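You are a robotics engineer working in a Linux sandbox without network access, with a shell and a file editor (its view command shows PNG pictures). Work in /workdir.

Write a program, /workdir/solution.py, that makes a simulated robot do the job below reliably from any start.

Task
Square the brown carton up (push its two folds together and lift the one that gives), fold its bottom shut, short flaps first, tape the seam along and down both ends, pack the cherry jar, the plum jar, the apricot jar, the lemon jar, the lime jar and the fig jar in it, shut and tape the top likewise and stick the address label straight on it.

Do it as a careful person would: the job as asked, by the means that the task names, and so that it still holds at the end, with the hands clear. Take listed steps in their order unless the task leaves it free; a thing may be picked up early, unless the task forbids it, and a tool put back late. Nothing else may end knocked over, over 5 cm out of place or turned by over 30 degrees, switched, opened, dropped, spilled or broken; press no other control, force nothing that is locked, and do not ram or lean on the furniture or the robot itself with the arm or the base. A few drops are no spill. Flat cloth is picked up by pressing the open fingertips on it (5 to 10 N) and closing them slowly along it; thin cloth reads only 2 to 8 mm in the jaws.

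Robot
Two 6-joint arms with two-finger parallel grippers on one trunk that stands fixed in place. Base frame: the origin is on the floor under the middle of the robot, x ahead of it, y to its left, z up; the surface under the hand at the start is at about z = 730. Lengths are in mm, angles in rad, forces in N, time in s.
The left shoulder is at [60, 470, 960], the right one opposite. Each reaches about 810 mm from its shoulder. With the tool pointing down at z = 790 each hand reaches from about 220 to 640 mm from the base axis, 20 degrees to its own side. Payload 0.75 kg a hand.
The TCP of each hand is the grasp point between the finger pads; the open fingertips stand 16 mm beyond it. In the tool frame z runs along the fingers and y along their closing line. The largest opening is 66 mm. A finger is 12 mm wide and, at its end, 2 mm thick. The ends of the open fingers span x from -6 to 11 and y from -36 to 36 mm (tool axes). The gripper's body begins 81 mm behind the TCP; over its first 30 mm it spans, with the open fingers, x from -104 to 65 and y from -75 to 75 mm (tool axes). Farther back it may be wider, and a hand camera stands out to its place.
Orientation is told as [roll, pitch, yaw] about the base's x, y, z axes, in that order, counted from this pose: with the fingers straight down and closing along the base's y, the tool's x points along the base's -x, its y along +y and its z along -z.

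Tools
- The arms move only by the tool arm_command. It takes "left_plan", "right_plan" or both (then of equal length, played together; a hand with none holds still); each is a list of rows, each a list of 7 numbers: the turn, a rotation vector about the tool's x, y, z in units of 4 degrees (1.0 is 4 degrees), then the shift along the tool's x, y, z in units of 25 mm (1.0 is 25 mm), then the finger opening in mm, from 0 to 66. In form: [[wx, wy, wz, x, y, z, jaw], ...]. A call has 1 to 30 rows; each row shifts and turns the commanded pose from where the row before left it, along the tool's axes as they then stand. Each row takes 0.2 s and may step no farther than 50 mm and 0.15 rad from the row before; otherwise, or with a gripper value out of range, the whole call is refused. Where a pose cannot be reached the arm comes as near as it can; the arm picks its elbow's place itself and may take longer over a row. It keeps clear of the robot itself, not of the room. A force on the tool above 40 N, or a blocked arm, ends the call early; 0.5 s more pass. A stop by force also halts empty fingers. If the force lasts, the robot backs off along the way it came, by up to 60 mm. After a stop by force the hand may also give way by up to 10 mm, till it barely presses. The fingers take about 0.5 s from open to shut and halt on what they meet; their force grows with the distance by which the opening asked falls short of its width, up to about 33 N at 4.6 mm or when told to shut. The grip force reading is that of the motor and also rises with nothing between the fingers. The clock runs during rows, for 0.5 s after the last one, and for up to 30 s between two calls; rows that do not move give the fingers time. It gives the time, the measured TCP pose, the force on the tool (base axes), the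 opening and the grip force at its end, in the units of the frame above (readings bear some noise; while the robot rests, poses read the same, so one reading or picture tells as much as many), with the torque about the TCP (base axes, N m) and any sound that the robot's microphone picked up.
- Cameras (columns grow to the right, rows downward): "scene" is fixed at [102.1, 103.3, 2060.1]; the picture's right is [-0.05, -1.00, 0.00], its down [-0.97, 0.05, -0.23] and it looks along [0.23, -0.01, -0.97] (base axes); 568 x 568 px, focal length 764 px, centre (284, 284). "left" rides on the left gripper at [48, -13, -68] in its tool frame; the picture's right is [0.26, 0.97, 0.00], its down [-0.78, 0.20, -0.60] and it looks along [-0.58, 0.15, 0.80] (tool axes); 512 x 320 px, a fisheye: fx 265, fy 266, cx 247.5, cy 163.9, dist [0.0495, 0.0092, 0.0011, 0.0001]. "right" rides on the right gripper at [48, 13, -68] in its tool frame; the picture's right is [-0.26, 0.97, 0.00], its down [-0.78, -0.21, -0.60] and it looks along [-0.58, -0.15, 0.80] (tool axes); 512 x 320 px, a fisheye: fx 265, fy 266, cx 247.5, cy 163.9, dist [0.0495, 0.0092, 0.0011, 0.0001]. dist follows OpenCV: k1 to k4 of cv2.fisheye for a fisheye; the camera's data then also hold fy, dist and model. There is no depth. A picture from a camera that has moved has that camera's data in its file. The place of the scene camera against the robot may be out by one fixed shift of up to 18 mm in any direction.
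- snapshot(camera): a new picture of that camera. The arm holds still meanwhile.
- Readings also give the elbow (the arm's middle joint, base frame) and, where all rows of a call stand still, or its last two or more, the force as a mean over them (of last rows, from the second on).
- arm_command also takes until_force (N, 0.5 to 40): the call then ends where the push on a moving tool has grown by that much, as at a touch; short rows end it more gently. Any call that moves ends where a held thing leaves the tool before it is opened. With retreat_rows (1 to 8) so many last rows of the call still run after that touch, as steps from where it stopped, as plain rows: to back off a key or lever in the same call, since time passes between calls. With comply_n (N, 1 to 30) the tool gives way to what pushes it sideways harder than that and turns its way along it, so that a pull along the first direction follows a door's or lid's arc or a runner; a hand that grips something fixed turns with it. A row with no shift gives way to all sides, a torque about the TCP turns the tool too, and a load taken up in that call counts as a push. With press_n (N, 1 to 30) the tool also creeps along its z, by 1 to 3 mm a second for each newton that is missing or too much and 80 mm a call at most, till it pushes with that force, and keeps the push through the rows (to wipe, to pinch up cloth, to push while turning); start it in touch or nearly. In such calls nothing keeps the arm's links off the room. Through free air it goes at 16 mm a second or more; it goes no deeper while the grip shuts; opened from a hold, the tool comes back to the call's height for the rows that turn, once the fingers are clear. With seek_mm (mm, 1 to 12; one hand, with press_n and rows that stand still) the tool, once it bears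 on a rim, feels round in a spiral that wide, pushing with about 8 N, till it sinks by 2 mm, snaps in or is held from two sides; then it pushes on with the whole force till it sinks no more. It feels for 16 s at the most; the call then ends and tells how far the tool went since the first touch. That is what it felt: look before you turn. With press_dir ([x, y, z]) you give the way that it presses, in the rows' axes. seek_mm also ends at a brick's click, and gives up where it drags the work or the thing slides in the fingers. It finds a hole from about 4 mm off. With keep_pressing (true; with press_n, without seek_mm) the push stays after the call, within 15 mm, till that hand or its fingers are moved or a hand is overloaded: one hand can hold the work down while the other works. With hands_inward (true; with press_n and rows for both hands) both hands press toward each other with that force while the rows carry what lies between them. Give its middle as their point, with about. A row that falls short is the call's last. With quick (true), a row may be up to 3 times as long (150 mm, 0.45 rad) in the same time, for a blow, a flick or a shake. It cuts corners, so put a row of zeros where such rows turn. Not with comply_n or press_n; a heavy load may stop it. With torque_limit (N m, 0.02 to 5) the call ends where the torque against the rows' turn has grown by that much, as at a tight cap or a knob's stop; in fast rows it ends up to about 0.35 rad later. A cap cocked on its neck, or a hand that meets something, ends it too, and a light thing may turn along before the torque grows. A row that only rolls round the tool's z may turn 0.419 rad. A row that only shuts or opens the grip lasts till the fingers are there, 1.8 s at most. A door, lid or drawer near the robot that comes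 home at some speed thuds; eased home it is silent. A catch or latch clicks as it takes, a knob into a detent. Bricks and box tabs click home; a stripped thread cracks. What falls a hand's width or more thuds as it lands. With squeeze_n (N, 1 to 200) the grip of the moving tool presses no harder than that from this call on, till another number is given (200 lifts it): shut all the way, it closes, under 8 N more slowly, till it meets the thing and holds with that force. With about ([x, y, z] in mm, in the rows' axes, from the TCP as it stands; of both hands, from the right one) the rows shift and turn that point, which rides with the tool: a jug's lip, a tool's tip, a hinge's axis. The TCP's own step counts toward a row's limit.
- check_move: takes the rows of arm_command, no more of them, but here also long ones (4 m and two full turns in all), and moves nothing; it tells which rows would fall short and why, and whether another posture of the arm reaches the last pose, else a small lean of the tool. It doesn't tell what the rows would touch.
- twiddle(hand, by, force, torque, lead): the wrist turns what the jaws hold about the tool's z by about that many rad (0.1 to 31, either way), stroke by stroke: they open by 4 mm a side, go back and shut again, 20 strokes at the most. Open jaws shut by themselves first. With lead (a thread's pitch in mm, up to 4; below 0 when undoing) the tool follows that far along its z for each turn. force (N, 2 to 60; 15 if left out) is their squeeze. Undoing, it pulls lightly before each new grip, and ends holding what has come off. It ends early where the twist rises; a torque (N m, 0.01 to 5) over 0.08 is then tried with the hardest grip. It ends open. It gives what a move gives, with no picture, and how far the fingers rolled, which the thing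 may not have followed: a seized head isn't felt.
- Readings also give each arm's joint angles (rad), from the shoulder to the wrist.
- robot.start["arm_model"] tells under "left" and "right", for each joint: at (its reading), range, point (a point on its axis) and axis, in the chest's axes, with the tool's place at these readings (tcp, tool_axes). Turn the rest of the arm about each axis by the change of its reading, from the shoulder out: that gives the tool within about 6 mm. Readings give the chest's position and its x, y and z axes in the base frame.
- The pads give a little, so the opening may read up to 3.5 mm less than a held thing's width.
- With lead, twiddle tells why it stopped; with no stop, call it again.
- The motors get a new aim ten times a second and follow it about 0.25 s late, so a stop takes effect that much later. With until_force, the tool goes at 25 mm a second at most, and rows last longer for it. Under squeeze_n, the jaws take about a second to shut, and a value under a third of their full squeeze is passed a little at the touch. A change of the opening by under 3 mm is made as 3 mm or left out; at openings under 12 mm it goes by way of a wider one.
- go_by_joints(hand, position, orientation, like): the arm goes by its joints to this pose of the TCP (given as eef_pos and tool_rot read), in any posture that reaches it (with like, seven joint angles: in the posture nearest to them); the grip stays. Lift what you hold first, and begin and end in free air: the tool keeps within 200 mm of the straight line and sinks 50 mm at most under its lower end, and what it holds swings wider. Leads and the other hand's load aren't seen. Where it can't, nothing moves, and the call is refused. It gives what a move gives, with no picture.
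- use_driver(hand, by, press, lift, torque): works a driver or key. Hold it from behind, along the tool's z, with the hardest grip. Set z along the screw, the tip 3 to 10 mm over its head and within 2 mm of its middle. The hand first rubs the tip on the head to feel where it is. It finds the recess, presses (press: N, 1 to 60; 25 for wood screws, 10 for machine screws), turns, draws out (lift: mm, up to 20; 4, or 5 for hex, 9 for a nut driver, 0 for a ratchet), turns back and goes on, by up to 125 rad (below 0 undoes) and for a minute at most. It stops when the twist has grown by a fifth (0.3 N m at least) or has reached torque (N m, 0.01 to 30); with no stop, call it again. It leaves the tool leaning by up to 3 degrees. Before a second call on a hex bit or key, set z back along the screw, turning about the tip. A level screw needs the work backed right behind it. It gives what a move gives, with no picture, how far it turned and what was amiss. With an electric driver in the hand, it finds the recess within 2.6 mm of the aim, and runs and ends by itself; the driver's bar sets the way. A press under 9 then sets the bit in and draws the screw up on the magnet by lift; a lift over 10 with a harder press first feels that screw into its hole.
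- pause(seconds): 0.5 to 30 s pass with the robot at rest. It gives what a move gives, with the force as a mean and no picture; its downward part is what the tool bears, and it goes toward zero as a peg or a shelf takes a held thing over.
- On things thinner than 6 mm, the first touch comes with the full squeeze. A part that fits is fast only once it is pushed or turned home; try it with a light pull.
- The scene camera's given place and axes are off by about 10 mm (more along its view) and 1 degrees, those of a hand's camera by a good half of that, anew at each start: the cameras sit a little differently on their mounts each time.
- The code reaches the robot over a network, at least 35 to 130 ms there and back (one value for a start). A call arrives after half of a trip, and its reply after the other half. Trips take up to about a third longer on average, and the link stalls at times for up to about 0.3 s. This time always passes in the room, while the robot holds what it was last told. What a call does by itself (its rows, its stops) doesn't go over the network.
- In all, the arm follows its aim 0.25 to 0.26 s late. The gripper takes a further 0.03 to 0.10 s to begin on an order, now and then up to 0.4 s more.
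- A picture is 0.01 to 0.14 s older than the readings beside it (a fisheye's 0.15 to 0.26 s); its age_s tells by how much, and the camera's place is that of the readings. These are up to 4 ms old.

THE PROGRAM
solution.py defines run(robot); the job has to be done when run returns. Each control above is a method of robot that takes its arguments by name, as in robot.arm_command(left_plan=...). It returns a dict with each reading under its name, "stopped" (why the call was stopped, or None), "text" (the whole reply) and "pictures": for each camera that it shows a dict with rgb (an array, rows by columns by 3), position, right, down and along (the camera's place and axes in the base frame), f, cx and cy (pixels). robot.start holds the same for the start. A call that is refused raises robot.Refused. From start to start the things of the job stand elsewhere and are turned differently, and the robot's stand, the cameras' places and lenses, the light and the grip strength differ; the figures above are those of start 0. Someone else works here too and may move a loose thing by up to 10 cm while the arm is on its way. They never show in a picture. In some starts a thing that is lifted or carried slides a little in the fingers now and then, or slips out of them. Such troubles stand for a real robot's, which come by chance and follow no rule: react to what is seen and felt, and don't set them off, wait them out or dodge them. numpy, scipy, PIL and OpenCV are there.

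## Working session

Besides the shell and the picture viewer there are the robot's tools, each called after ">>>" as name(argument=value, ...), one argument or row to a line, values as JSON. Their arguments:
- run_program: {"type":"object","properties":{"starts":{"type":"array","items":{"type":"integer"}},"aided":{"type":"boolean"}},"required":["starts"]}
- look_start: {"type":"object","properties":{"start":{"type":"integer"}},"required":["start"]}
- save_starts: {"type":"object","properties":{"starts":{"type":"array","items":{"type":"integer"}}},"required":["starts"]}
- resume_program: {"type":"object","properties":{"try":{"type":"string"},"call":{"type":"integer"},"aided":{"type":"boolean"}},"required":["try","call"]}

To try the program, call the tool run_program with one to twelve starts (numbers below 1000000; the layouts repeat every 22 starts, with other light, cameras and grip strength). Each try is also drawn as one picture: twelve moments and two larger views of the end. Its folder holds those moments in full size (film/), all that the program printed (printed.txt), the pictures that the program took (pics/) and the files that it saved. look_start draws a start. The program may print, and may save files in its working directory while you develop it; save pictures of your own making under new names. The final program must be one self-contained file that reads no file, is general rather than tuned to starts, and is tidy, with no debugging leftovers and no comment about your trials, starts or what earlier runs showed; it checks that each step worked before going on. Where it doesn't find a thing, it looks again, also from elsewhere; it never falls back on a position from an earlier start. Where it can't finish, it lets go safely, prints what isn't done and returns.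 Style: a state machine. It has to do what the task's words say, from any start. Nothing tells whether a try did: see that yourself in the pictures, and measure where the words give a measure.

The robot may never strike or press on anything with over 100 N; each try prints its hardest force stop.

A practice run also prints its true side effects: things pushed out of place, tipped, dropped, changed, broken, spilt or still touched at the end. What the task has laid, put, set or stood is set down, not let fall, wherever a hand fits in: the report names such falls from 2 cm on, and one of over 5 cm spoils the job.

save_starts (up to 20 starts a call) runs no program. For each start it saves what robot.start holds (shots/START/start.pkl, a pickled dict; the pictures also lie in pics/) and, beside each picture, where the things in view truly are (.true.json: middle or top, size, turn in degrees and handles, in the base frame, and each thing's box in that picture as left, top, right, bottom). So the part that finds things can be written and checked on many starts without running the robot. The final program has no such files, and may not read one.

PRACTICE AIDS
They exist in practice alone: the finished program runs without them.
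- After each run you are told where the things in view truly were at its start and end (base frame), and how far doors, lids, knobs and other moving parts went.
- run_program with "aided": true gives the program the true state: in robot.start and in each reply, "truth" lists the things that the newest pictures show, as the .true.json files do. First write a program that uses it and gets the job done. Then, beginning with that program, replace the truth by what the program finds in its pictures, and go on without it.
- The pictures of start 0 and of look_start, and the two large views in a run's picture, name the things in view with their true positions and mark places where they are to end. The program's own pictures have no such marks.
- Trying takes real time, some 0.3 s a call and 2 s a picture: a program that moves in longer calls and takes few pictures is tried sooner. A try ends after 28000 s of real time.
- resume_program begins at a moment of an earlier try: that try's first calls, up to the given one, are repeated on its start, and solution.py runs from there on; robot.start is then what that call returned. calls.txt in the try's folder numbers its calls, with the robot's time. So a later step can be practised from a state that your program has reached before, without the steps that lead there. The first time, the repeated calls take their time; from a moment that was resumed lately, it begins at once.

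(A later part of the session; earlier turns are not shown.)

View /workdir/v/m1.png

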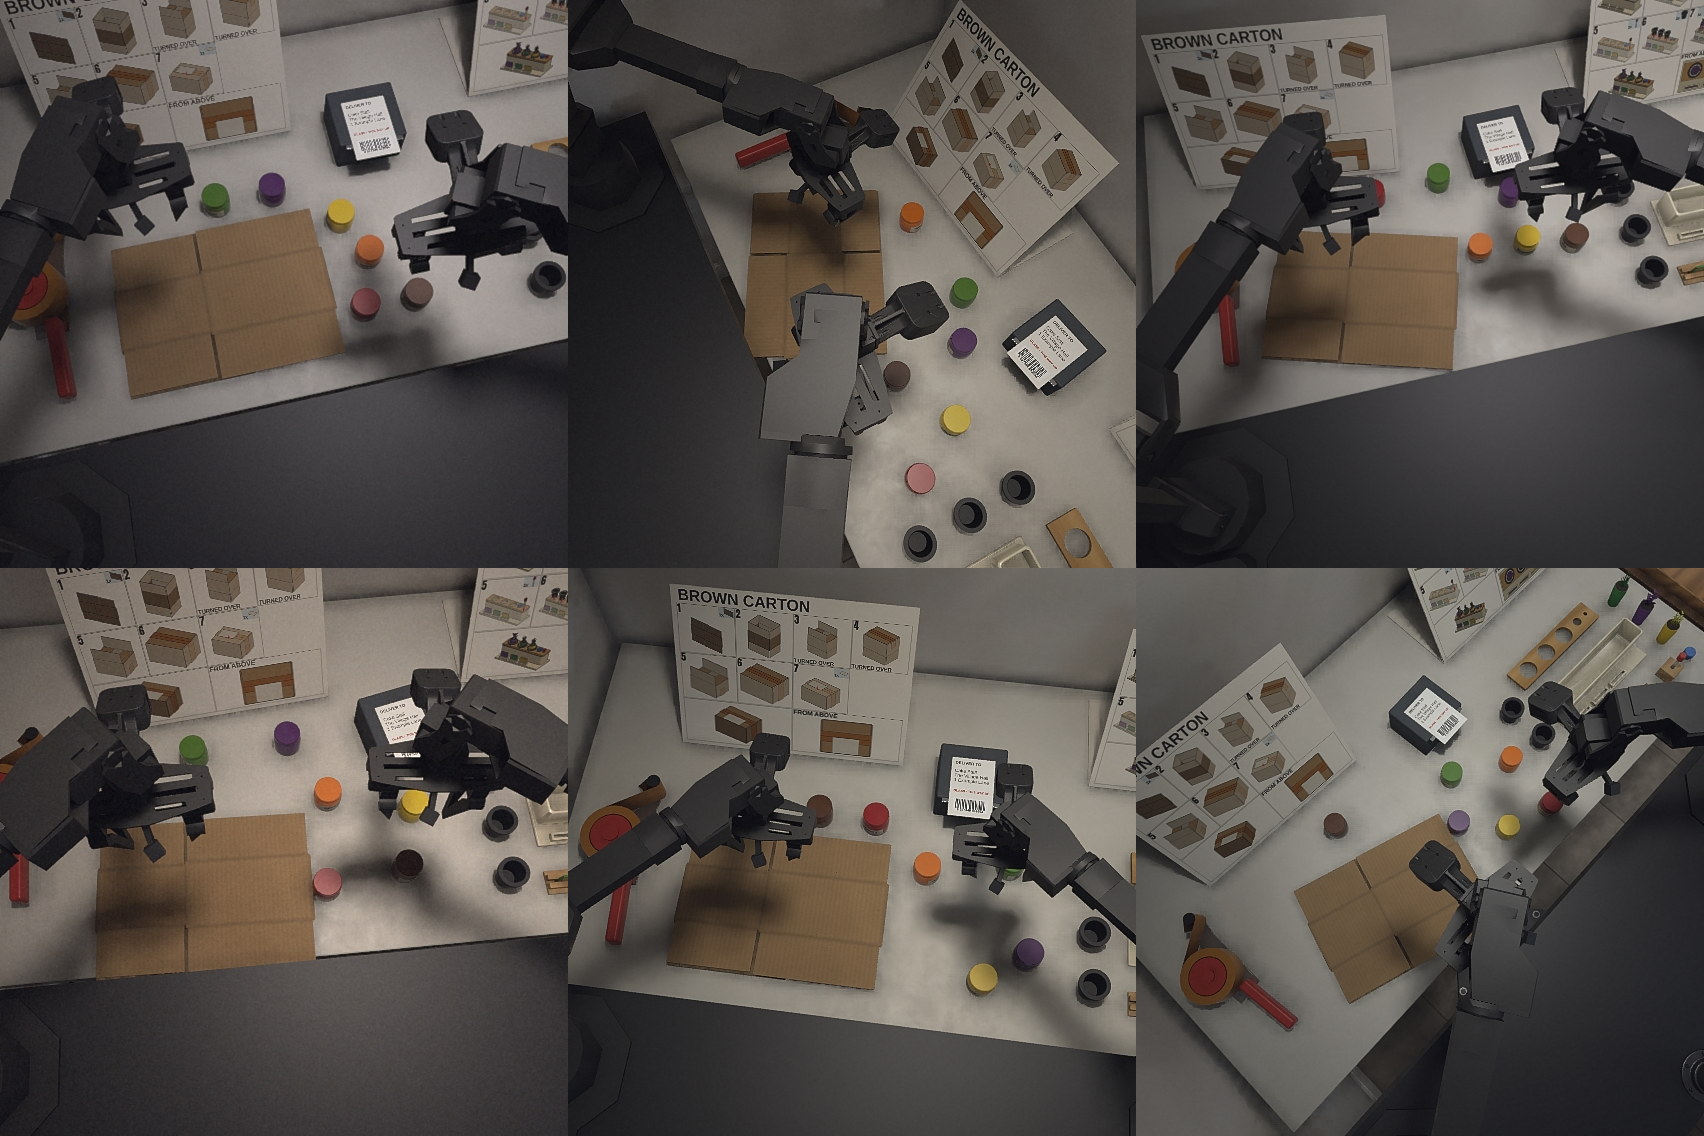

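```bash
cd /workdir; python3 -c "
from PIL import Image
W=Image.new('RGB',(426*4,426*3))
for j,s in enumerate(range(12,22)):
    W.paste(Image.open(f'shots/{s}/pics/000_scene.png').resize((426,426),Image.LANCZOS),(426*(j%4),426*(j//4)))
W.save(f'v/m2.png')
import json
for s in (14,21):
  for c in ('scene','left','right'):
    for x in json.load(open(f'shots/{s}/pics/000_{c}.true.json'))['things']:
        if 'jar' not in x['name']: print(s,c,x)
"
```

```text
14 scene {'name': 'brown carton inside', 'top': [431.0, 351.0, 808.0], 'size': [198.0, 138.0], 'yaw': -128.0}
14 scene {'name': 'address label', 'centre': [640.0, -84.0, 805.0], 'size': [76.0, 114.0, 0.0], 'yaw': -81.0, 'tilt': 0, 'foot_top_z': [804.0, 806.0], 'box': [339, 275, 365, 287]}
14 scene {'name': 'dipstick', 'centre': [280.0, -625.0, 770.0], 'size': [16.0, 16.0, 68.0], 'yaw': -90.0, 'tilt': 0, 'foot_top_z': [736.0, 804.0], 'box': [336, 433, 343, 450]}
14 scene {'name': 'chives seedling', 'centre': [495.0, -690.0, 772.0], 'size': [32.0, 32.0, 85.0], 'yaw': -90.0, 'tilt': 0, 'foot_top_z': [730.0, 815.0], 'box': [420, 418, 434, 449]}
14 scene {'name': 'dipstick block', 'centre': [280.0, -625.0, 744.0], 'size': [40.0, 40.0, 28.0], 'yaw': -90.0, 'tilt': 0, 'foot_top_z': [730.0, 758.0], 'box': [327, 441, 350, 464]}
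14 scene {'name': 'brown carton back wall', 'centre': [379.0, 202.0, 741.0], 'moves': 'turns', 'axis': [-0.79, 0.61, 0.0], 'pivot': [314.0, 119.0, 739.0], 'now': 178.0, 'shut_open': [90.0, 0.0], 'box': [212, 261, 250, 299]}
14 scene {'name': 'basil name plate', 'centre': [280.0, -535.0, 754.0], 'size': [44.0, 4.0, 36.0], 'yaw': -90.0, 'tilt': 0, 'foot_top_z': [736.0, 772.0], 'box': [316, 416, 326, 435]}
14 scene {'name': 'brown carton back bottom flap', 'centre': [304.0, 260.0, 741.0], 'handles': [[260.0, 251.0, 741.0]], 'moves': 'turns', 'axis': [-0.61, -0.79, 0.0], 'pivot': [335.0, 236.0, 741.0], 'now': 0.0, 'shut_open': [90.0, 0.0], 'box': [191, 258, 227, 294]}
14 scene {'name': 'brown carton back top flap', 'centre': [453.0, 145.0, 741.0], 'handles': [[476.0, 126.0, 741.0]], 'moves': 'turns', 'axis': [0.61, 0.79, 0.0], 'pivot': [422.0, 168.0, 741.0], 'now': 0.0, 'shut_open': [90.0, 0.0], 'box': [246, 266, 273, 301]}
14 scene {'name': 'planter trough', 'centre': [396.0, -490.0, 761.0], 'size': [280.0, 104.0, 62.0], 'yaw': -90.0, 'tilt': 0, 'foot_top_z': [730.0, 792.0], 'box': [308, 358, 396, 448]}
14 left {'name': 'brown carton inside', 'top': [431.0, 351.0, 808.0], 'size': [198.0, 138.0], 'yaw': -128.0}
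14 left {'name': 'address label', 'centre': [640.0, -84.0, 805.0], 'size': [76.0, 114.0, 0.0], 'yaw': -81.0, 'tilt': 0, 'foot_top_z': [804.0, 806.0], 'box': [34, 163, 60, 189]}
14 left {'name': 'dipstick', 'centre': [280.0, -625.0, 770.0], 'size': [16.0, 16.0, 68.0], 'yaw': -90.0, 'tilt': 0, 'foot_top_z': [736.0, 804.0]}
14 left {'name': 'chives seedling', 'centre': [495.0, -690.0, 772.0], 'size': [32.0, 32.0, 85.0], 'yaw': -90.0, 'tilt': 0, 'foot_top_z': [730.0, 815.0]}
14 left {'name': 'dipstick block', 'centre': [280.0, -625.0, 744.0], 'size': [40.0, 40.0, 28.0], 'yaw': -90.0, 'tilt': 0, 'foot_top_z': [730.0, 758.0]}
14 left {'name': 'brown carton back wall', 'centre': [379.0, 202.0, 741.0], 'moves': 'turns', 'axis': [-0.79, 0.61, 0.0], 'pivot': [314.0, 119.0, 739.0], 'now': 178.0, 'shut_open': [90.0, 0.0], 'box': [140, -70, 315, 101]}
14 left {'name': 'basil name plate', 'centre': [280.0, -535.0, 754.0], 'size': [44.0, 4.0, 36.0], 'yaw': -90.0, 'tilt': 0, 'foot_top_z': [736.0, 772.0]}
14 left {'name': 'brown carton back bottom flap', 'centre': [304.0, 260.0, 741.0], 'handles': [[260.0, 251.0, 741.0]], 'moves': 'turns', 'axis': [-0.61, -0.79, 0.0], 'pivot': [335.0, 236.0, 741.0], 'now': 0.0, 'shut_open': [90.0, 0.0], 'box': [213, -106, 359, 55]}
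14 left {'name': 'brown carton back top flap', 'centre': [453.0, 145.0, 741.0], 'handles': [[476.0, 126.0, 741.0]], 'moves': 'turns', 'axis': [0.61, 0.79, 0.0], 'pivot': [422.0, 168.0, 741.0], 'now': 0.0, 'shut_open': [90.0, 0.0], 'box': [108, -15, 251, 126]}
14 left {'name': 'planter trough', 'centre': [396.0, -490.0, 761.0], 'size': [280.0, 104.0, 62.0], 'yaw': -90.0, 'tilt': 0, 'foot_top_z': [730.0, 792.0]}
14 right {'name': 'brown carton inside', 'top': [431.0, 351.0, 808.0], 'size': [198.0, 138.0], 'yaw': -128.0}
14 right {'name': 'address label', 'centre': [640.0, -84.0, 805.0], 'size': [76.0, 114.0, 0.0], 'yaw': -81.0, 'tilt': 0, 'foot_top_z': [804.0, 806.0], 'box': [540, 108, 573, 162]}
14 right {'name': 'dipstick', 'centre': [280.0, -625.0, 770.0], 'size': [16.0, 16.0, 68.0], 'yaw': -90.0, 'tilt': 0, 'foot_top_z': [736.0, 804.0], 'box': [276, -51, 298, -32]}
14 right {'name': 'chives seedling', 'centre': [495.0, -690.0, 772.0], 'size': [32.0, 32.0, 85.0], 'yaw': -90.0, 'tilt': 0, 'foot_top_z': [730.0, 815.0], 'box': [260, 118, 284, 163]}
14 right {'name': 'dipstick block', 'centre': [280.0, -625.0, 744.0], 'size': [40.0, 40.0, 28.0], 'yaw': -90.0, 'tilt': 0, 'foot_top_z': [730.0, 758.0], 'box': [256, -60, 303, -15]}
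14 right {'name': 'brown carton back wall', 'centre': [379.0, 202.0, 741.0], 'moves': 'turns', 'axis': [-0.79, 0.61, 0.0], 'pivot': [314.0, 119.0, 739.0], 'now': 178.0, 'shut_open': [90.0, 0.0]}
14 right {'name': 'basil name plate', 'centre': [280.0, -535.0, 754.0], 'size': [44.0, 4.0, 36.0], 'yaw': -90.0, 'tilt': 0, 'foot_top_z': [736.0, 772.0], 'box': [330, -64, 383, -37]}
14 right {'name': 'brown carton back bottom flap', 'centre': [304.0, 260.0, 741.0], 'handles': [[260.0, 251.0, 741.0]], 'moves': 'turns', 'axis': [-0.61, -0.79, 0.0], 'pivot': [335.0, 236.0, 741.0], 'now': 0.0, 'shut_open': [90.0, 0.0]}
14 right {'name': 'brown carton back top flap', 'centre': [453.0, 145.0, 741.0], 'handles': [[476.0, 126.0, 741.0]], 'moves': 'turns', 'axis': [0.61, 0.79, 0.0], 'pivot': [422.0, 168.0, 741.0], 'now': 0.0, 'shut_open': [90.0, 0.0]}
14 right {'name': 'planter trough', 'centre': [396.0, -490.0, 761.0], 'size': [280.0, 104.0, 62.0], 'yaw': -90.0, 'tilt': 0, 'foot_top_z': [730.0, 792.0], 'box': [283, -45, 504, 113]}
21 scene {'name': 'brown carton inside', 'top': [401.0, 392.0, 808.0], 'size': [198.0, 138.0], 'yaw': -74.0}
21 scene {'name': 'address label', 'centre': [639.0, 68.0, 805.0], 'size': [76.0, 114.0, 0.0], 'yaw': -109.0, 'tilt': 0, 'foot_top_z': [804.0, 806.0], 'box': [269, 179, 319, 234]}
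21 scene {'name': 'growing cup', 'centre': [345.0, -185.0, 752.0], 'size': [51.0, 51.0, 44.0], 'yaw': -90.0, 'tilt': 0, 'foot_top_z': [730.0, 774.0], 'box': [457, 238, 483, 262]}
21 scene {'name': 'brown carton left bottom flap', 'centre': [354.0, 410.0, 738.0], 'handles': [[332.0, 379.0, 739.0]], 'moves': 'turns', 'axis': [0.27, -0.96, 0.03], 'pivot': [391.0, 421.0, 738.0], 'now': 0.0, 'shut_open': [90.0, 0.0], 'box': [205, 382, 272, 461]}
21 scene {'name': 'brown carton front bottom flap', 'centre': [359.0, 380.0, 732.0], 'handles': [[321.0, 405.0, 732.0]], 'moves': 'turns', 'axis': [-0.27, 0.96, 0.0], 'pivot': [395.0, 391.0, 732.0], 'now': 0.0, 'shut_open': [90.0, 0.0], 'box': [235, 380, 273, 463]}
21 scene {'name': 'growing cup', 'centre': [435.0, -185.0, 752.0], 'size': [51.0, 51.0, 44.0], 'yaw': -90.0, 'tilt': 0, 'foot_top_z': [730.0, 774.0], 'box': [429, 207, 450, 233]}
21 scene {'name': 'brown carton back bottom flap', 'centre': [399.0, 236.0, 741.0], 'handles': [[379.0, 195.0, 741.0]], 'moves': 'turns', 'axis': [0.27, -0.96, 0.0], 'pivot': [436.0, 246.0, 741.0], 'now': 0.0, 'shut_open': [90.0, 0.0], 'box': [260, 300, 343, 383]}
21 scene {'name': 'brown carton left wall', 'centre': [441.0, 435.0, 738.0], 'moves': 'turns', 'axis': [-0.96, -0.27, 0.0], 'pivot': [461.0, 362.0, 739.0], 'now': 2.0, 'shut_open': [90.0, 0.0], 'box': [164, 346, 250, 438]}
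21 scene {'name': 'brown carton right bottom flap', 'centre': [411.0, 208.0, 734.0], 'handles': [[376.0, 223.0, 734.0]], 'moves': 'turns', 'axis': [-0.27, 0.96, -0.03], 'pivot': [448.0, 218.0, 734.0], 'now': -0.0, 'shut_open': [90.0, 0.0]}
21 scene {'name': 'brown carton back wall', 'centre': [489.0, 261.0, 741.0], 'moves': 'turns', 'axis': [-0.96, -0.27, 0.0], 'pivot': [517.0, 160.0, 739.0], 'now': 178.0, 'shut_open': [90.0, 0.0], 'box': [211, 269, 315, 374]}
21 left {'name': 'brown carton inside', 'top': [401.0, 392.0, 808.0], 'size': [198.0, 138.0], 'yaw': -74.0}
21 left {'name': 'address label', 'centre': [639.0, 68.0, 805.0], 'size': [76.0, 114.0, 0.0], 'yaw': -109.0, 'tilt': 0, 'foot_top_z': [804.0, 806.0], 'box': [30, 181, 60, 214]}
21 left {'name': 'growing cup', 'centre': [345.0, -185.0, 752.0], 'size': [51.0, 51.0, 44.0], 'yaw': -90.0, 'tilt': 0, 'foot_top_z': [730.0, 774.0]}
21 left {'name': 'brown carton left bottom flap', 'centre': [354.0, 410.0, 738.0], 'handles': [[332.0, 379.0, 739.0]], 'moves': 'turns', 'axis': [0.27, -0.96, 0.03], 'pivot': [391.0, 421.0, 738.0], 'now': 0.0, 'shut_open': [90.0, 0.0], 'box': [226, 18, 339, 83]}
21 left {'name': 'brown carton front bottom flap', 'centre': [359.0, 380.0, 732.0], 'handles': [[321.0, 405.0, 732.0]], 'moves': 'turns', 'axis': [-0.27, 0.96, 0.0], 'pivot': [395.0, 391.0, 732.0], 'now': 0.0, 'shut_open': [90.0, 0.0], 'box': [178, 17, 339, 79]}
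21 left {'name': 'growing cup', 'centre': [435.0, -185.0, 752.0], 'size': [51.0, 51.0, 44.0], 'yaw': -90.0, 'tilt': 0, 'foot_top_z': [730.0, 774.0], 'box': [-73, 52, -47, 90]}
21 left {'name': 'brown carton back bottom flap', 'centre': [399.0, 236.0, 741.0], 'handles': [[379.0, 195.0, 741.0]], 'moves': 'turns', 'axis': [0.27, -0.96, 0.0], 'pivot': [436.0, 246.0, 741.0], 'now': 0.0, 'shut_open': [90.0, 0.0], 'box': [72, 23, 228, 96]}
21 left {'name': 'brown carton left wall', 'centre': [441.0, 435.0, 738.0], 'moves': 'turns', 'axis': [-0.96, -0.27, 0.0], 'pivot': [461.0, 362.0, 739.0], 'now': 2.0, 'shut_open': [90.0, 0.0], 'box': [229, 71, 336, 144]}
21 left {'name': 'brown carton right bottom flap', 'centre': [411.0, 208.0, 734.0], 'handles': [[376.0, 223.0, 734.0]], 'moves': 'turns', 'axis': [-0.27, 0.96, -0.03], 'pivot': [448.0, 218.0, 734.0], 'now': -0.0, 'shut_open': [90.0, 0.0]}
21 left {'name': 'brown carton back wall', 'centre': [489.0, 261.0, 741.0], 'moves': 'turns', 'axis': [-0.96, -0.27, 0.0], 'pivot': [517.0, 160.0, 739.0], 'now': 178.0, 'shut_open': [90.0, 0.0], 'box': [136, 76, 237, 154]}
21 right {'name': 'brown carton inside', 'top': [401.0, 392.0, 808.0], 'size': [198.0, 138.0], 'yaw': -74.0}
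21 right {'name': 'address label', 'centre': [639.0, 68.0, 805.0], 'size': [76.0, 114.0, 0.0], 'yaw': -109.0, 'tilt': 0, 'foot_top_z': [804.0, 806.0], 'box': [347, 180, 389, 234]}
21 right {'name': 'growing cup', 'centre': [345.0, -185.0, 752.0], 'size': [51.0, 51.0, 44.0], 'yaw': -90.0, 'tilt': 0, 'foot_top_z': [730.0, 774.0], 'box': [141, 60, 182, 101]}
21 right {'name': 'brown carton left bottom flap', 'centre': [354.0, 410.0, 738.0], 'handles': [[332.0, 379.0, 739.0]], 'moves': 'turns', 'axis': [0.27, -0.96, 0.03], 'pivot': [391.0, 421.0, 738.0], 'now': 0.0, 'shut_open': [90.0, 0.0], 'box': [459, -64, 553, 56]}
21 right {'name': 'brown carton front bottom flap', 'centre': [359.0, 380.0, 732.0], 'handles': [[321.0, 405.0, 732.0]], 'moves': 'turns', 'axis': [-0.27, 0.96, 0.0], 'pivot': [395.0, 391.0, 732.0], 'now': 0.0, 'shut_open': [90.0, 0.0], 'box': [426, -77, 551, 54]}
21 right {'name': 'growing cup', 'centre': [435.0, -185.0, 752.0], 'size': [51.0, 51.0, 44.0], 'yaw': -90.0, 'tilt': 0, 'foot_top_z': [730.0, 774.0], 'box': [175, 116, 206, 154]}
21 right {'name': 'brown carton back bottom flap', 'centre': [399.0, 236.0, 741.0], 'handles': [[379.0, 195.0, 741.0]], 'moves': 'turns', 'axis': [0.27, -0.96, 0.0], 'pivot': [436.0, 246.0, 741.0], 'now': 0.0, 'shut_open': [90.0, 0.0], 'box': [368, -38, 500, 100]}
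21 right {'name': 'brown carton left wall', 'centre': [441.0, 435.0, 738.0], 'moves': 'turns', 'axis': [-0.96, -0.27, 0.0], 'pivot': [461.0, 362.0, 739.0], 'now': 2.0, 'shut_open': [90.0, 0.0], 'box': [474, -21, 554, 99]}
21 right {'name': 'brown carton right bottom flap', 'centre': [411.0, 208.0, 734.0], 'handles': [[376.0, 223.0, 734.0]], 'moves': 'turns', 'axis': [-0.27, 0.96, -0.03], 'pivot': [448.0, 218.0, 734.0], 'now': -0.0, 'shut_open': [90.0, 0.0], 'box': [381, 45, 397, 86]}
21 right {'name': 'brown carton back wall', 'centre': [489.0, 261.0, 741.0], 'moves': 'turns', 'axis': [-0.96, -0.27, 0.0], 'pivot': [517.0, 160.0, 739.0], 'now': 178.0, 'shut_open': [90.0, 0.0], 'box': [385, 7, 501, 114]}
```

View /workdir/v/m2.png

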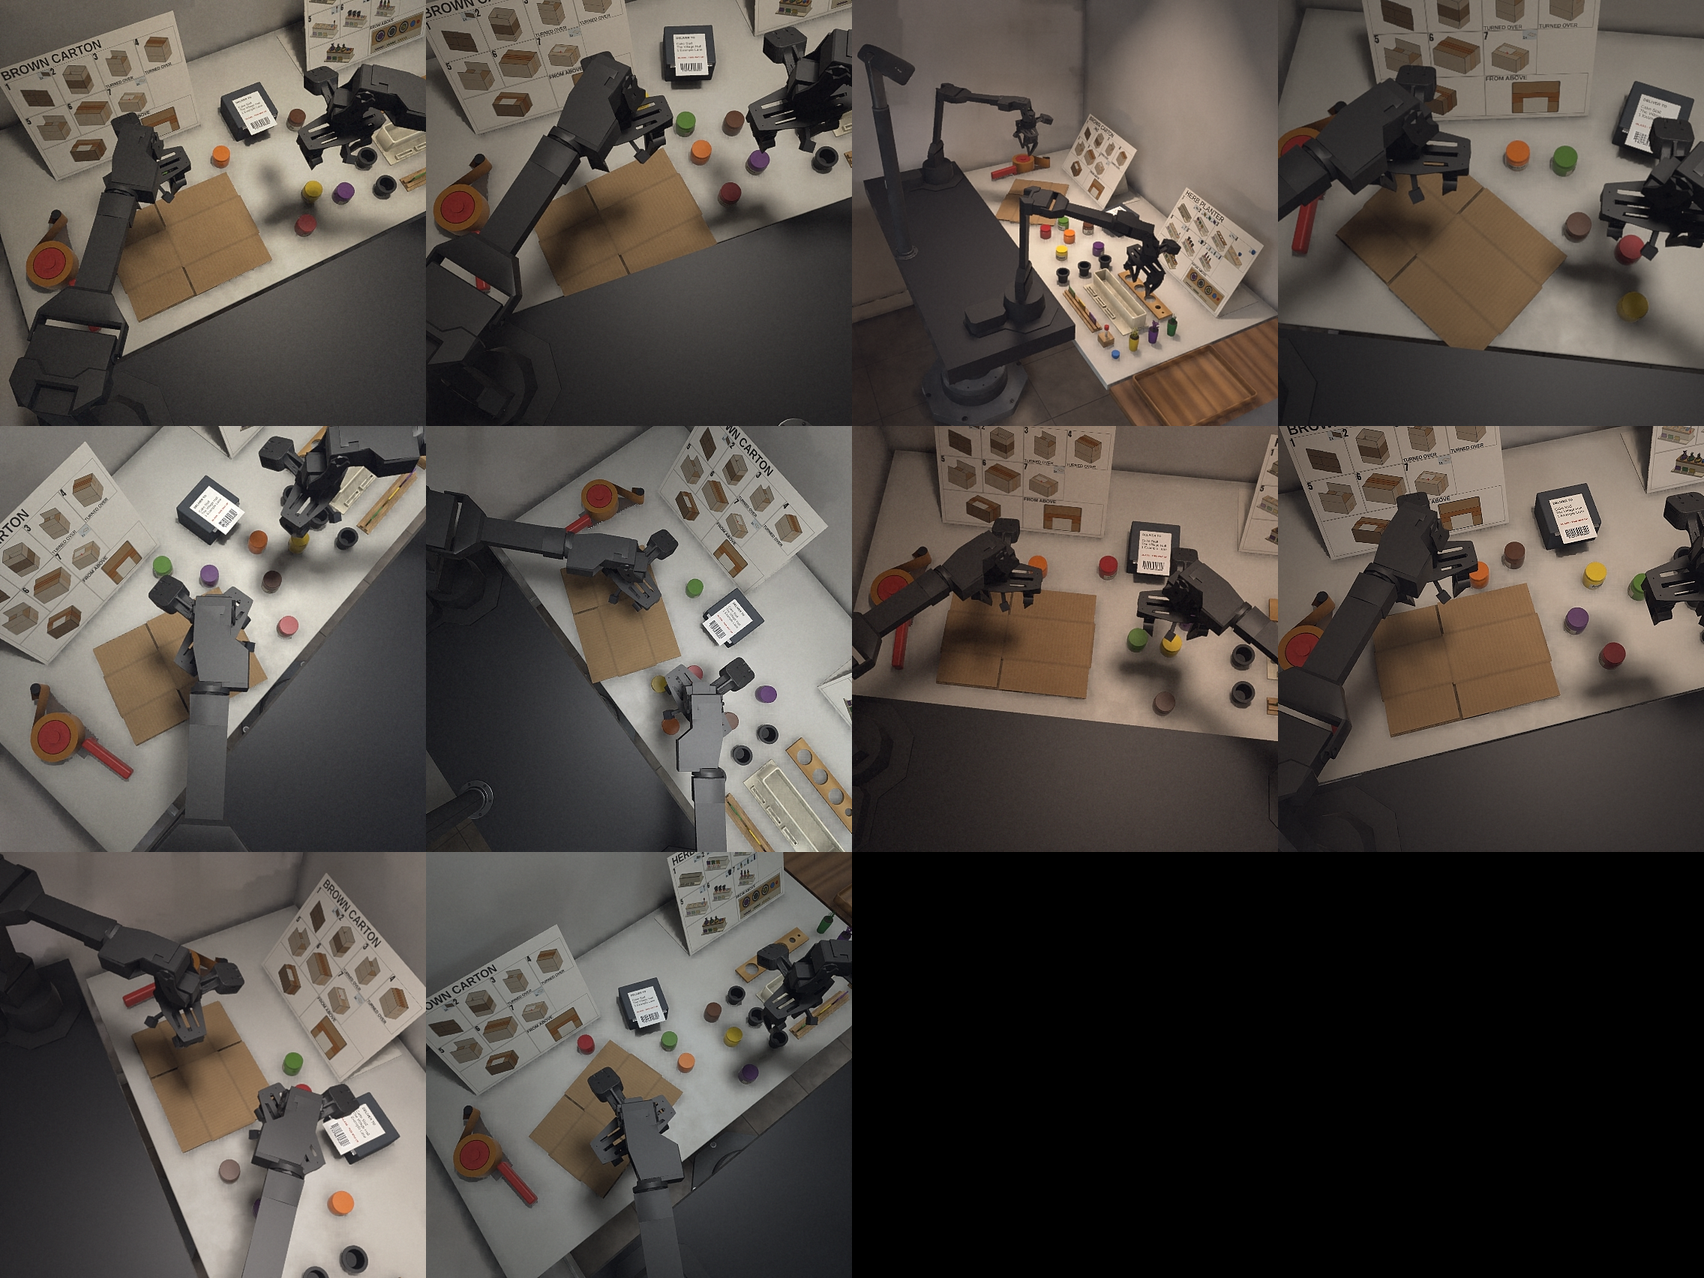

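```bash
cd /workdir; mkdir -p dev; cat > solution.py <<'EOF'
import numpy as np, time, os, sys, json
def show(r):
    print({k:v for k,v in r.items() if k in ('time','stopped','left_eef_pos','left_tool_rot','left_force','right_eef_pos','right_tool_rot','right_force')}, list(r.get('pictures',{}).keys()), time.time())
def run(robot):
    print(os.getcwd(), os.listdir('.'), [m for m in dir(robot) if not m.startswith('_')])
    print([t['name'] for t in robot.start['truth']] if isinstance(robot.start.get('truth'),list) else robot.start.get('truth'))
    Z=[0,0,0,0,0,0,66]
    for i in range(3):
        r=robot.arm_command(left_plan=[Z]*2); show(r)
    print(r['text']); print(r.keys())
    r=robot.arm_command(left_plan=[[0,0,0,0,1.5,0,66]]*8, right_plan=[[0,0,0,0,-1,0,66]]*8); show(r)
    for i in range(3):
        r=robot.arm_command(left_plan=[Z]*2); show(r)
    r=robot.snapshot(camera='left'); show(r); print(r['text']); print(r.get('truth'))
    r=robot.snapshot(camera='scene'); show(r); print([t['name'] for t in r['truth']])
    for i in range(4):
        r=robot.arm_command(left_plan=[[0,0,0,0,0,0.08,66]]); show(r)
    for i in range(4):
        r=robot.arm_command(left_plan=[[0,0,0,0,0,-0.08,66]]); show(r)
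    r=robot.check_move(left_plan=[[0,0,0,-30,0,0,66]]); print(r)
    r=robot.arm_command(left_plan=[[0,0,0,0,0,0,0]]*4); show(r); print(r['text'])
    r=robot.snapshot(camera='left'); 
    r=robot.pause(seconds=1); print(r['text'])
EOF
```

```text
(no output)
```

>>> run_program(
  starts=[0],
  aided=true,
)

```text
start 0: the program ran to its end; ended at 19 s after 21 calls; force stops 0; side effects: none; picture: runs/003_start0/film.png
truly, at the start (base frame, mm): cherry jar middle [352.0, -91.0, 753.0], turned 42.0 degrees; brown carton inside top [357.0, 255.0, 808.0], turned -90.0 degrees; plum jar middle [296.0, -181.0, 753.0], turned 144.0 degrees; apricot jar middle [512.0, -121.0, 753.0], turned -179.0 degrees; lemon jar middle [577.0, 97.0, 753.0], turned -28.0 degrees; lime jar middle [504.0, -38.0, 753.0], turned -81.0 degrees; fig jar middle [438.0, -191.0, 753.0], turned 176.0 degrees; address label middle [624.0, -114.0, 805.0], turned -76.0 degrees; brown carton back wall middle [406.0, 105.0, 741.0], turned to 178.0 degrees (shut 90.0, open 0.0); brown carton back bottom flap middle [312.0, 105.0, 741.0], turned to 0.0 degrees (shut 90.0, open 0.0); brown carton right wall middle [406.0, 75.0, 734.0], turned to 2.0 degrees (shut 90.0, open 0.0); brown carton right bottom flap middle [316.0, 75.0, 734.0], turned to -0.0 degrees (shut 90.0, open 0.0); brown carton back top flap middle [500.0, 105.0, 741.0], turned to 0.0 degrees (shut 90.0, open 0.0); brown carton left wall middle [407.0, 285.0, 738.0], turned to 2.0 degrees (shut 90.0, open 0.0); brown carton front bottom flap middle [313.0, 255.0, 732.0], turned to 0.0 degrees (shut 90.0, open 0.0); brown carton left bottom flap middle [317.0, 285.0, 738.0], turned to 0.0 degrees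 (shut 90.0, open 0.0)
truly, at the end (base frame, mm): brown carton middle [407.0, 255.0, 732.0], turned -90.0 degrees; cherry jar middle [352.0, -91.0, 753.0], turned 42.0 degrees; brown carton inside top [357.0, 255.0, 808.0], turned -90.0 degrees; plum jar middle [296.0, -181.0, 753.0], turned 144.0 degrees; apricot jar middle [512.0, -121.0, 753.0], turned -179.0 degrees; lemon jar middle [577.0, 97.0, 753.0], turned -28.0 degrees; lime jar middle [504.0, -38.0, 753.0], turned -81.0 degrees; fig jar middle [438.0, -191.0, 753.0], turned 176.0 degrees; address label middle [624.0, -114.0, 805.0], turned -76.0 degrees; red tape gun middle [409.0, 472.0, 759.0], turned -2.0 degrees; brown carton left wall middle [407.0, 285.0, 738.0], turned to 2.0 degrees (shut 90.0, open 0.0); brown carton left bottom flap middle [317.0, 285.0, 738.0], turned to 0.0 degrees (shut 90.0, open 0.0); growing cup middle [295.0, -335.0, 752.0], turned -90.0 degrees; brown carton left top flap middle [497.0, 285.0, 738.0], turned to 0.0 degrees (shut 90.0, open 0.0); growing cup middle [385.0, -335.0, 752.0], turned -90.0 degrees; brown carton front bottom flap middle [313.0, 255.0, 732.0], turned to 0.0 degrees (shut 90.0, open 0.0)
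truly, parts that move: brown carton back wall turns from 90 (shut) to 0 (open) degrees: 178 at the start, 178 to 178 on the way, 178 at the end; brown carton back bottom flap turns from 90 (shut) to 0 (open) degrees: 0 at the start, 0 to 0 on the way, 0 at the end; brown carton right wall turns from 90 (shut) to 0 (open) degrees: 2 at the start, 2 to 2 on the way, 2 at the end; brown carton right bottom flap turns from 90 (shut) to 0 (open) degrees: -0 at the start, -0 to -0 on the way, -0 at the end; brown carton back top flap turns from 90 (shut) to 0 (open) degrees: 0 at the start, 0 to 0 on the way, 0 at the end; brown carton left wall turns from 90 (shut) to 0 (open) degrees: 2 at the start, 2 to 2 on the way, 2 at the end; brown carton front bottom flap turns from 90 (shut) to 0 (open) degrees: 0 at the start, 0 to 0 on the way, 0 at the end; brown carton left bottom flap turns from 90 (shut) to 0 (open) degrees: 0 at the start, 0 to 0 on the way, 0 at the end
': [730.0, 774.0]}, {'name': 'brown carton left top flap', 'centre': [497.0, 285.0, 738.0], 'handles': [[527.0, 285.0, 738.0]], 'moves': 'turns', 'axis': [0.0, 1.0, -0.03], 'pivot': [459.0, 285.0, 738.0], 'now': 0.0, 'shut_open': [90.0, 0.0]}, {'name': 'growing cup', 'centre': [385.0, -335.0, 752.0], 'size': [51.0, 51.0, 44.0], 'yaw': -90.0, 'tilt': 0, 'foot_top_z': [730.0, 774.0]}, {'name': 'brown carton front bottom flap', 'centre': [313.0, 255.0, 732.0], 'handles': [[283.0, 289.0, 732.0]], 'moves': 'turns', 'axis': [0.0, 1.0, 0.0], 'pivot': [351.0, 255.0, 732.0], 'now': 0.0, 'shut_open': [90.0, 0.0]}], 'pictures': {}}
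{'stopped': None, 'time': 17.2, 'left_eef_pos': [385.4, 456.4, 956.3], 'left_tool_rot': [-0.009, 0.023, -0.004], 'left_force': [-0.2, 0.5, -1.9], 'right_eef_pos': [325.1, -343.2, 1048.1], 'right_tool_rot': [-0.005, 0.019, 0.002], 'right_force': [2.8, 2.2, 0.5]} [] 1798269688.2907941
time: 17.2
left_eef_pos: [385.4, 456.4, 956.3]
left_tool_rot: [-0.009, 0.023, -0.004]
left_force: [-0.2, 0.5, -1.9]
left_mean force: [-0.41, 0.23, -2.56]
left_moment: [-0.03, -0.02, 0.01]
left_finger_gap: 0.0
left_finger_force: 22.2
left_joint angles: [0.037, -0.033, 0.0, 1.965, 0.01, 1.232, 0.03]
left_elbow: [108.9, 468.0, 1262.0]
right_eef_pos: [325.1, -343.2, 1048.1]
right_tool_rot: [-0.005, 0.019, 0.002]
right_force: [2.8, 2.2, 0.5]
right_mean force: [2.64, 1.69, 0.73]
right_moment: [-0.04, 0.02, -0.01]
right_finger_gap: 66.0
right_finger_force: 0.0
right_joint angles: [0.442, -0.202, 0.0, 1.833, 0.005, 1.531, 0.44]
right_elbow: [58.0, -471.0, 1266.2]
left joints allow a turn about the tool's z of: [2.967, -2.967]
chest position: [-0.0, 0.1, 959.9]
chest axes: [[1.0, 0.0, 0.0], [0.0, 1.0, 0.0], [0.0, 0.0, 1.0]]
time: 19.0
left_eef_pos: [385.8, 456.3, 956.7]
left_tool_rot: [-0.009, 0.021, -0.003]
left_force: [0.7, -0.3, -2.5]
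left_mean force: [0.29, 0.23, -2.06]
left_moment: [0.01, -0.04, 0.02]
left_finger_gap: 0.0
left_finger_force: 22.9
left_joint angles: [0.037, -0.033, 0.0, 1.963, 0.01, 1.234, 0.03]
left_elbow: [108.9, 468.0, 1262.0]
right_eef_pos: [325.0, -343.3, 1048.1]
right_tool_rot: [-0.005, 0.019, 0.002]
right_force: [2.5, 1.3, -0.4]
right_mean force: [2.63, 1.43, 0.3]
right_moment: [-0.02, 0.03, 0.02]
right_finger_gap: 66.0
right_finger_force: 0.0
right_joint angles: [0.442, -0.202, 0.0, 1.833, 0.005, 1.531, 0.44]
right_elbow: [58.0, -471.0, 1266.2]
chest position: [-0.0, 0.1, 959.9]
chest axes: [[1.0, 0.0, 0.0], [0.0, 1.0, 0.0], [0.0, 0.0, 1.0]]
```

```bash
cd /workdir; ls -R runs | head -40; cut -c1-420 runs/003_start0/printed.txt | grep -v "^left_\|^right_" | head -50; cat runs/003_start0/calls.txt | cut -c1-200 | head
```

```text
runs:
003_start0

runs/003_start0:
calls.txt
film
film.png
pics
printed.txt
solution.py

runs/003_start0/film:
00_0s.png
01_0s.png
02_5s.png
03_5s.png
04_5s.png
05_9s.png
06_9s.png
07_14s.png
08_14s.png
09_14s.png
10_19s.png
11_19s.png

runs/003_start0/pics:
000_left.json
000_left.png
000_right.json
000_right.png
000_scene.json
000_scene.png
009_left.json
009_left.png
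010_scene.json
010_scene.png
022_left.json
022_left.png
/workdir/runs/003_start0 ['.link', 'solution.py', 'printed.txt', 'pics'] ['Refused', 'start']
['cherry jar', 'brown carton inside', 'plum jar', 'apricot jar', 'lemon jar', 'lime jar', 'fig jar', 'address label', 'brown carton back wall', 'brown carton back bottom flap', 'brown carton right wall', 'brown carton right bottom flap', 'brown carton back top flap', 'brown carton left wall', 'brown carton front bottom flap', 'brown carton left bottom flap']
{'stopped': None, 'time': 1.0, 'left_eef_pos': [387.1, 156.7, 960.4], 'left_tool_rot': [0.007, 0.009, 0.0], 'left_force': [1.5, -3.0, 0.9], 'right_eef_pos': [323.6, -144.2, 1048.4], 'right_tool_rot': [-0.009, 0.007, 0.002], 'right_force': [-0.8, -1.2, -0.4]} [] 1798269662.4856892
{'stopped': None, 'time': 2.0, 'left_eef_pos': [387.1, 156.8, 960.2], 'left_tool_rot': [0.007, 0.009, 0.0], 'left_force': [1.8, -1.9, 1.0], 'right_eef_pos': [323.6, -144.2, 1048.5], 'right_tool_rot': [-0.009, 0.007, 0.002], 'right_force': [-0.3, -0.1, -0.8]} [] 1798269663.481697
{'stopped': None, 'time': 3.1, 'left_eef_pos': [387.0, 156.8, 960.1], 'left_tool_rot': [0.007, 0.009, 0.0], 'left_force': [1.9, -2.0, 0.1], 'right_eef_pos': [323.7, -144.2, 1048.5], 'right_tool_rot': [-0.009, 0.007, 0.002], 'right_force': [-0.6, 0.1, 0.7]} [] 1798269664.7660093
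time: 3.1
left joints allow a turn about the tool's z of: [3.665, -2.269]
chest position: [-0.0, 0.1, 959.9]
chest axes: [[1.0, 0.0, 0.0], [0.0, 1.0, 0.0], [0.0, 0.0, 1.0]]
dict_keys(['stopped', 'text', 'time', 'left_eef_pos', 'left_tool_rot', 'left_force', 'left_mean force', 'left_moment', 'left_finger_gap', 'left_finger_force', 'left_joint angles', 'left_elbow', 'right_eef_pos', 'right_tool_rot', 'right_force', 'right_mean force', 'right_moment', 'right_finger_gap', 'right_finger_force', 'right_joint angles', 'right_elbow', "left joints allow a turn about the tool's z of", 'chest posi
{'stopped': None, 'time': 5.3, 'left_eef_pos': [386.6, 457.1, 958.9], 'left_tool_rot': [-0.007, 0.026, -0.002], 'left_force': [6.0, 0.4, 0.0], 'right_eef_pos': [325.5, -341.3, 1048.8], 'right_tool_rot': [-0.005, 0.019, 0.004], 'right_force': [4.5, 2.6, 1.7]} [] 1798269667.1261861
{'stopped': None, 'time': 6.3, 'left_eef_pos': [386.7, 458.4, 958.6], 'left_tool_rot': [-0.007, 0.026, 0.0], 'left_force': [6.2, -0.3, -0.1], 'right_eef_pos': [325.9, -342.9, 1048.5], 'right_tool_rot': [-0.005, 0.019, 0.002], 'right_force': [4.5, 2.1, 1.9]} [] 1798269669.1935666
{'stopped': None, 'time': 7.4, 'left_eef_pos': [386.5, 458.4, 958.6], 'left_tool_rot': [-0.007, 0.026, 0.0], 'left_force': [6.2, -0.5, -0.8], 'right_eef_pos': [325.7, -343.0, 1048.4], 'right_tool_rot': [-0.005, 0.019, 0.002], 'right_force': [4.2, 2.9, 1.4]} [] 1798269670.491547
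{'stopped': None, 'time': 8.4, 'left_eef_pos': [386.3, 458.4, 958.6], 'left_tool_rot': [-0.009, 0.026, 0.0], 'left_force': [5.6, -1.6, 0.2], 'right_eef_pos': [325.6, -343.1, 1048.4], 'right_tool_rot': [-0.005, 0.019, 0.002], 'right_force': [4.1, 3.1, 2.0]} [] 1798269672.114513
{'stopped': None} ['left'] 1798269673.7805233
taken
[{'name': 'brown carton', 'centre': [407.0, 255.0, 732.0], 'size': [210.0, 111.0, 4.0], 'yaw': -90.0, 'tilt': 0, 'foot_top_z': [730.0, 733.0]}, {'name': 'cherry jar', 'centre': [352.0, -91.0, 753.0], 'size': [48.0, 48.0, 46.0], 'yaw': 42.0, 'tilt': 0, 'foot_top_z': [730.0, 776.0]}, {'name': 'brown carton inside', 'top': [357.0, 255.0, 808.0], 'size': [198.0, 138.0], 'yaw': -90.0}, {'name': 'plum jar', 'centre': [296.
{'stopped': None} ['scene'] 1798269674.902965
['brown carton', 'cherry jar', 'brown carton inside', 'plum jar', 'apricot jar', 'lemon jar', 'lime jar', 'fig jar', 'address label', 'red tape gun', 'brown carton left wall', 'brown carton left bottom flap', 'growing cup', 'brown carton left top flap', 'growing cup', 'brown carton front bottom flap']
{'stopped': None, 'time': 9.5, 'left_eef_pos': [387.2, 458.4, 958.5], 'left_tool_rot': [-0.009, 0.021, 0.0], 'left_force': [4.5, -0.2, 1.7], 'right_eef_pos': [325.5, -343.2, 1048.3], 'right_tool_rot': [-0.005, 0.019, 0.002], 'right_force': [3.7, 2.2, 1.2]} [] 1798269675.9986033
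{'stopped': None, 'time': 10.3, 'left_eef_pos': [387.1, 458.3, 957.6], 'left_tool_rot': [-0.009, 0.017, 0.0], 'left_force': [5.4, 0.4, 1.8], 'right_eef_pos': [325.5, -343.3, 1048.3], 'right_tool_rot': [-0.005, 0.019, 0.002], 'right_force': [2.7, 1.3, 1.4]} [] 1798269677.168671
{'stopped': None, 'time': 11.2, 'left_eef_pos': [387.3, 458.2, 955.6], 'left_tool_rot': [-0.009, 0.014, 0.0], 'left_force': [4.0, 0.5, 1.7], 'right_eef_pos': [325.4, -343.3, 1048.3], 'right_tool_rot': [-0.005, 0.019, 0.002], 'right_force': [3.4, 1.7, 1.5]} [] 1798269678.5583305
{'stopped': None, 'time': 12.0, 'left_eef_pos': [387.6, 457.6, 955.2], 'left_tool_rot': [-0.009, 0.012, -0.002], 'left_force': [3.2, 0.5, 2.6], 'right_eef_pos': [325.3, -343.0, 1048.0], 'right_tool_rot': [-0.005, 0.019, 0.002], 'right_force': [3.5, 1.1, 1.6]} [] 1798269679.6370592
{'stopped': None, 'time': 12.8, 'left_eef_pos': [387.6, 457.5, 955.1], 'left_tool_rot': [-0.009, 0.012, -0.002], 'left_force': [1.8, 0.9, 0.1], 'right_eef_pos': [325.3, -343.0, 1048.0], 'right_tool_rot': [-0.005, 0.019, 0.002], 'right_force': [2.5, 1.8, 1.3]} [] 1798269680.7627792
{'stopped': None, 'time': 13.6, 'left_eef_pos': [387.2, 457.5, 955.1], 'left_tool_rot': [-0.009, 0.012, -0.002], 'left_force': [0.5, 0.5, -1.6], 'right_eef_pos': [325.2, -343.1, 1048.0], 'right_tool_rot': [-0.005, 0.019, 0.002], 'right_force': [3.6, 2.2, 0.8]} [] 1798269682.0139208
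{'stopped': None, 'time': 14.5, 'left_eef_pos': [385.8, 456.7, 955.3], 'left_tool_rot': [-0.009, 0.019, -0.002], 'left_force': [-1.4, 1.1, -2.7], 'right_eef_pos': [325.2, -343.1, 1048.0], 'right_tool_rot': [-0.005, 0.019, 0.002], 'right_force': [2.2, 1.8, 1.2]} [] 1798269683.2469537
{'stopped': None, 'time': 15.3, 'left_eef_pos': [385.2, 456.6, 955.6], 'left_tool_rot': [-0.009, 0.023, -0.002], 'left_force': [-1.0, 1.0, -3.7], 'right_eef_pos': [325.2, -343.1, 1048.0], 'right_tool_rot': [-0.005, 0.019, 0.002], 'right_force': [3.0, 0.2, 1.0]} [] 1798269685.189087
{'stopped': None, 'text': 'left hand would fall short: row 1 (row 1: the arm is stretched; short by 509.0 mm and 0.0 rad; no clear posture reaches the last pose from here)', 'left hand would fall short': 'row 1 (row 1: the arm is stretched; short by 509.0 mm and 0.0 rad; no clear posture reaches the last pose from here)', 'truth': [{'name': 'brown carton', 'centre': [407.0, 255.0, 732.0], 'size': [210.0, 111.0, 4.0],
{'stopped': None, 'time': 17.2, 'left_eef_pos': [385.4, 456.4, 956.3], 'left_tool_rot': [-0.009, 0.023, -0.004], 'left_force': [-0.2, 0.5, -1.9], 'right_eef_pos': [325.1, -343.2, 1048.1], 'right_tool_rot': [-0.005, 0.019, 0.002], 'right_force': [2.8, 2.2, 0.5]} [] 1798269688.2907941
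time: 17.2
left joints allow a turn about the tool's z of: [2.967, -2.967]
chest position: [-0.0, 0.1, 959.9]
chest axes: [[1.0, 0.0, 0.0], [0.0, 1.0, 0.0], [0.0, 0.0, 1.0]]
time: 19.0
chest position: [-0.0, 0.1, 959.9]
chest axes: [[1.0, 0.0, 0.0], [0.0, 1.0, 0.0], [0.0, 0.0, 1.0]]
1 1.0 s arm_command
2 2.0 s arm_command
3 3.1 s arm_command
4 5.3 s arm_command
5 6.3 s arm_command
6 7.4 s arm_command
7 8.4 s arm_command
8 8.5 s snapshot
9 8.7 s snapshot
10 9.5 s arm_command
```

View /workdir/runs/003_start0/film.png

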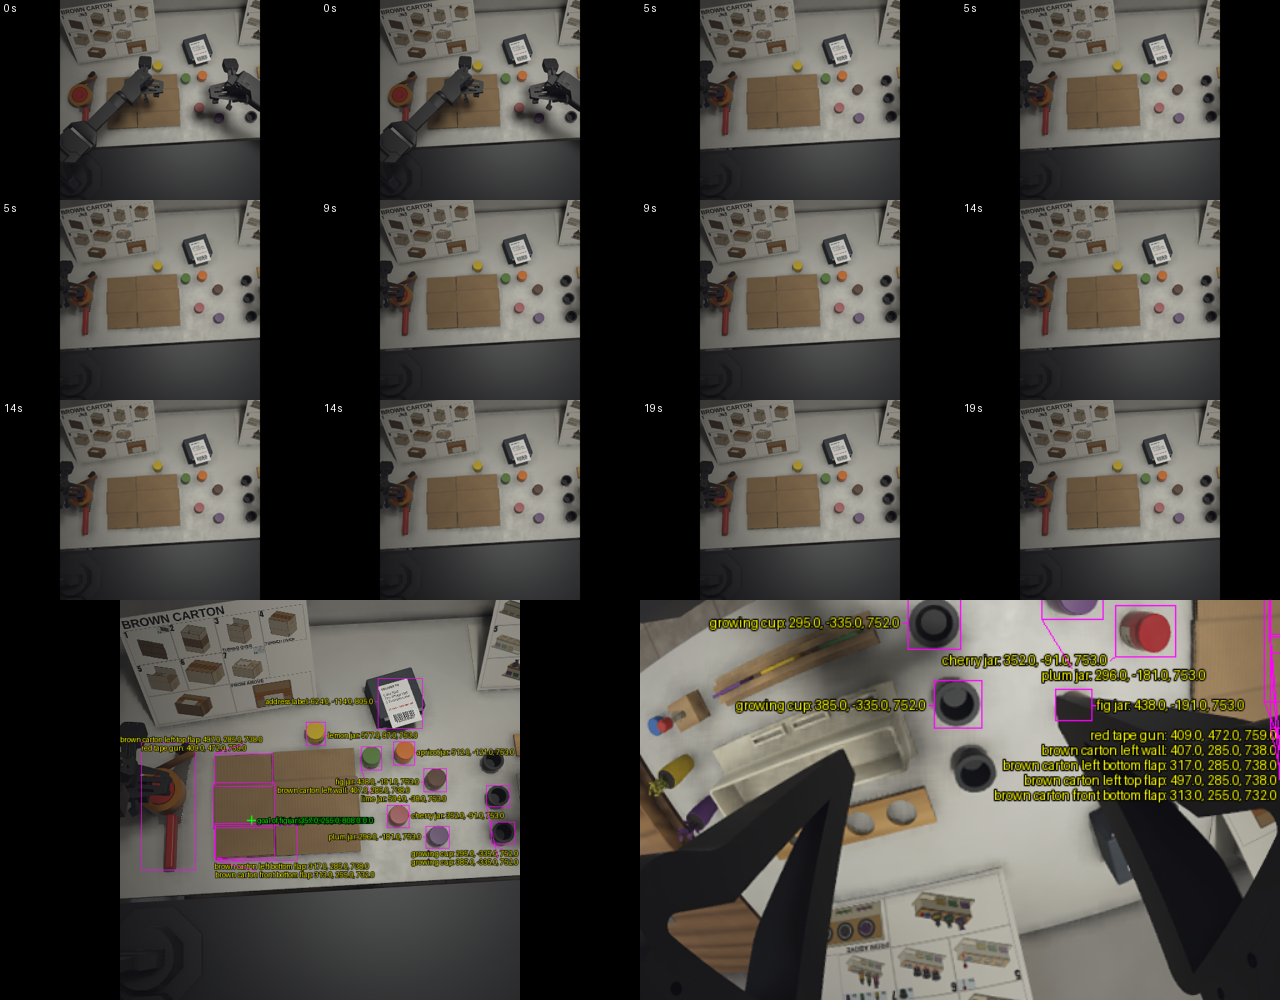

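```bash
cd /workdir; python3 -c "
from PIL import Image
print(Image.open('runs/003_start0/film.png').size, Image.open('runs/003_start0/film/11_19s.png').size)
a=Image.open('runs/003_start0/pics/009_left.png');b=Image.open('runs/003_start0/pics/022_left.png')
W=Image.new('RGB',(1024,1280)); W.paste(a.resize((1024,640),Image.LANCZOS),(0,0));W.paste(b.resize((1024,640),Image.LANCZOS),(0,640));W.save('v/a.png')
"; grep -o "{'name': 'red tape gun'[^}]*}" runs/003_start0/printed.txt | head -2
```

```text
(1280, 1000) (640, 400)
{'name': 'red tape gun', 'centre': [409.0, 472.0, 759.0], 'size': [307.0, 125.0, 58.0], 'yaw': -2.0, 'tilt': 0, 'foot_top_z': [730.0, 788.0], 'handles': [[315.0, 457.0, 759.0]]}
{'name': 'red tape gun', 'centre': [409.0, 472.0, 759.0], 'size': [307.0, 125.0, 58.0], 'yaw': -2.0, 'tilt': 0, 'foot_top_z': [730.0, 788.0], 'handles': [[315.0, 457.0, 759.0]]}
```

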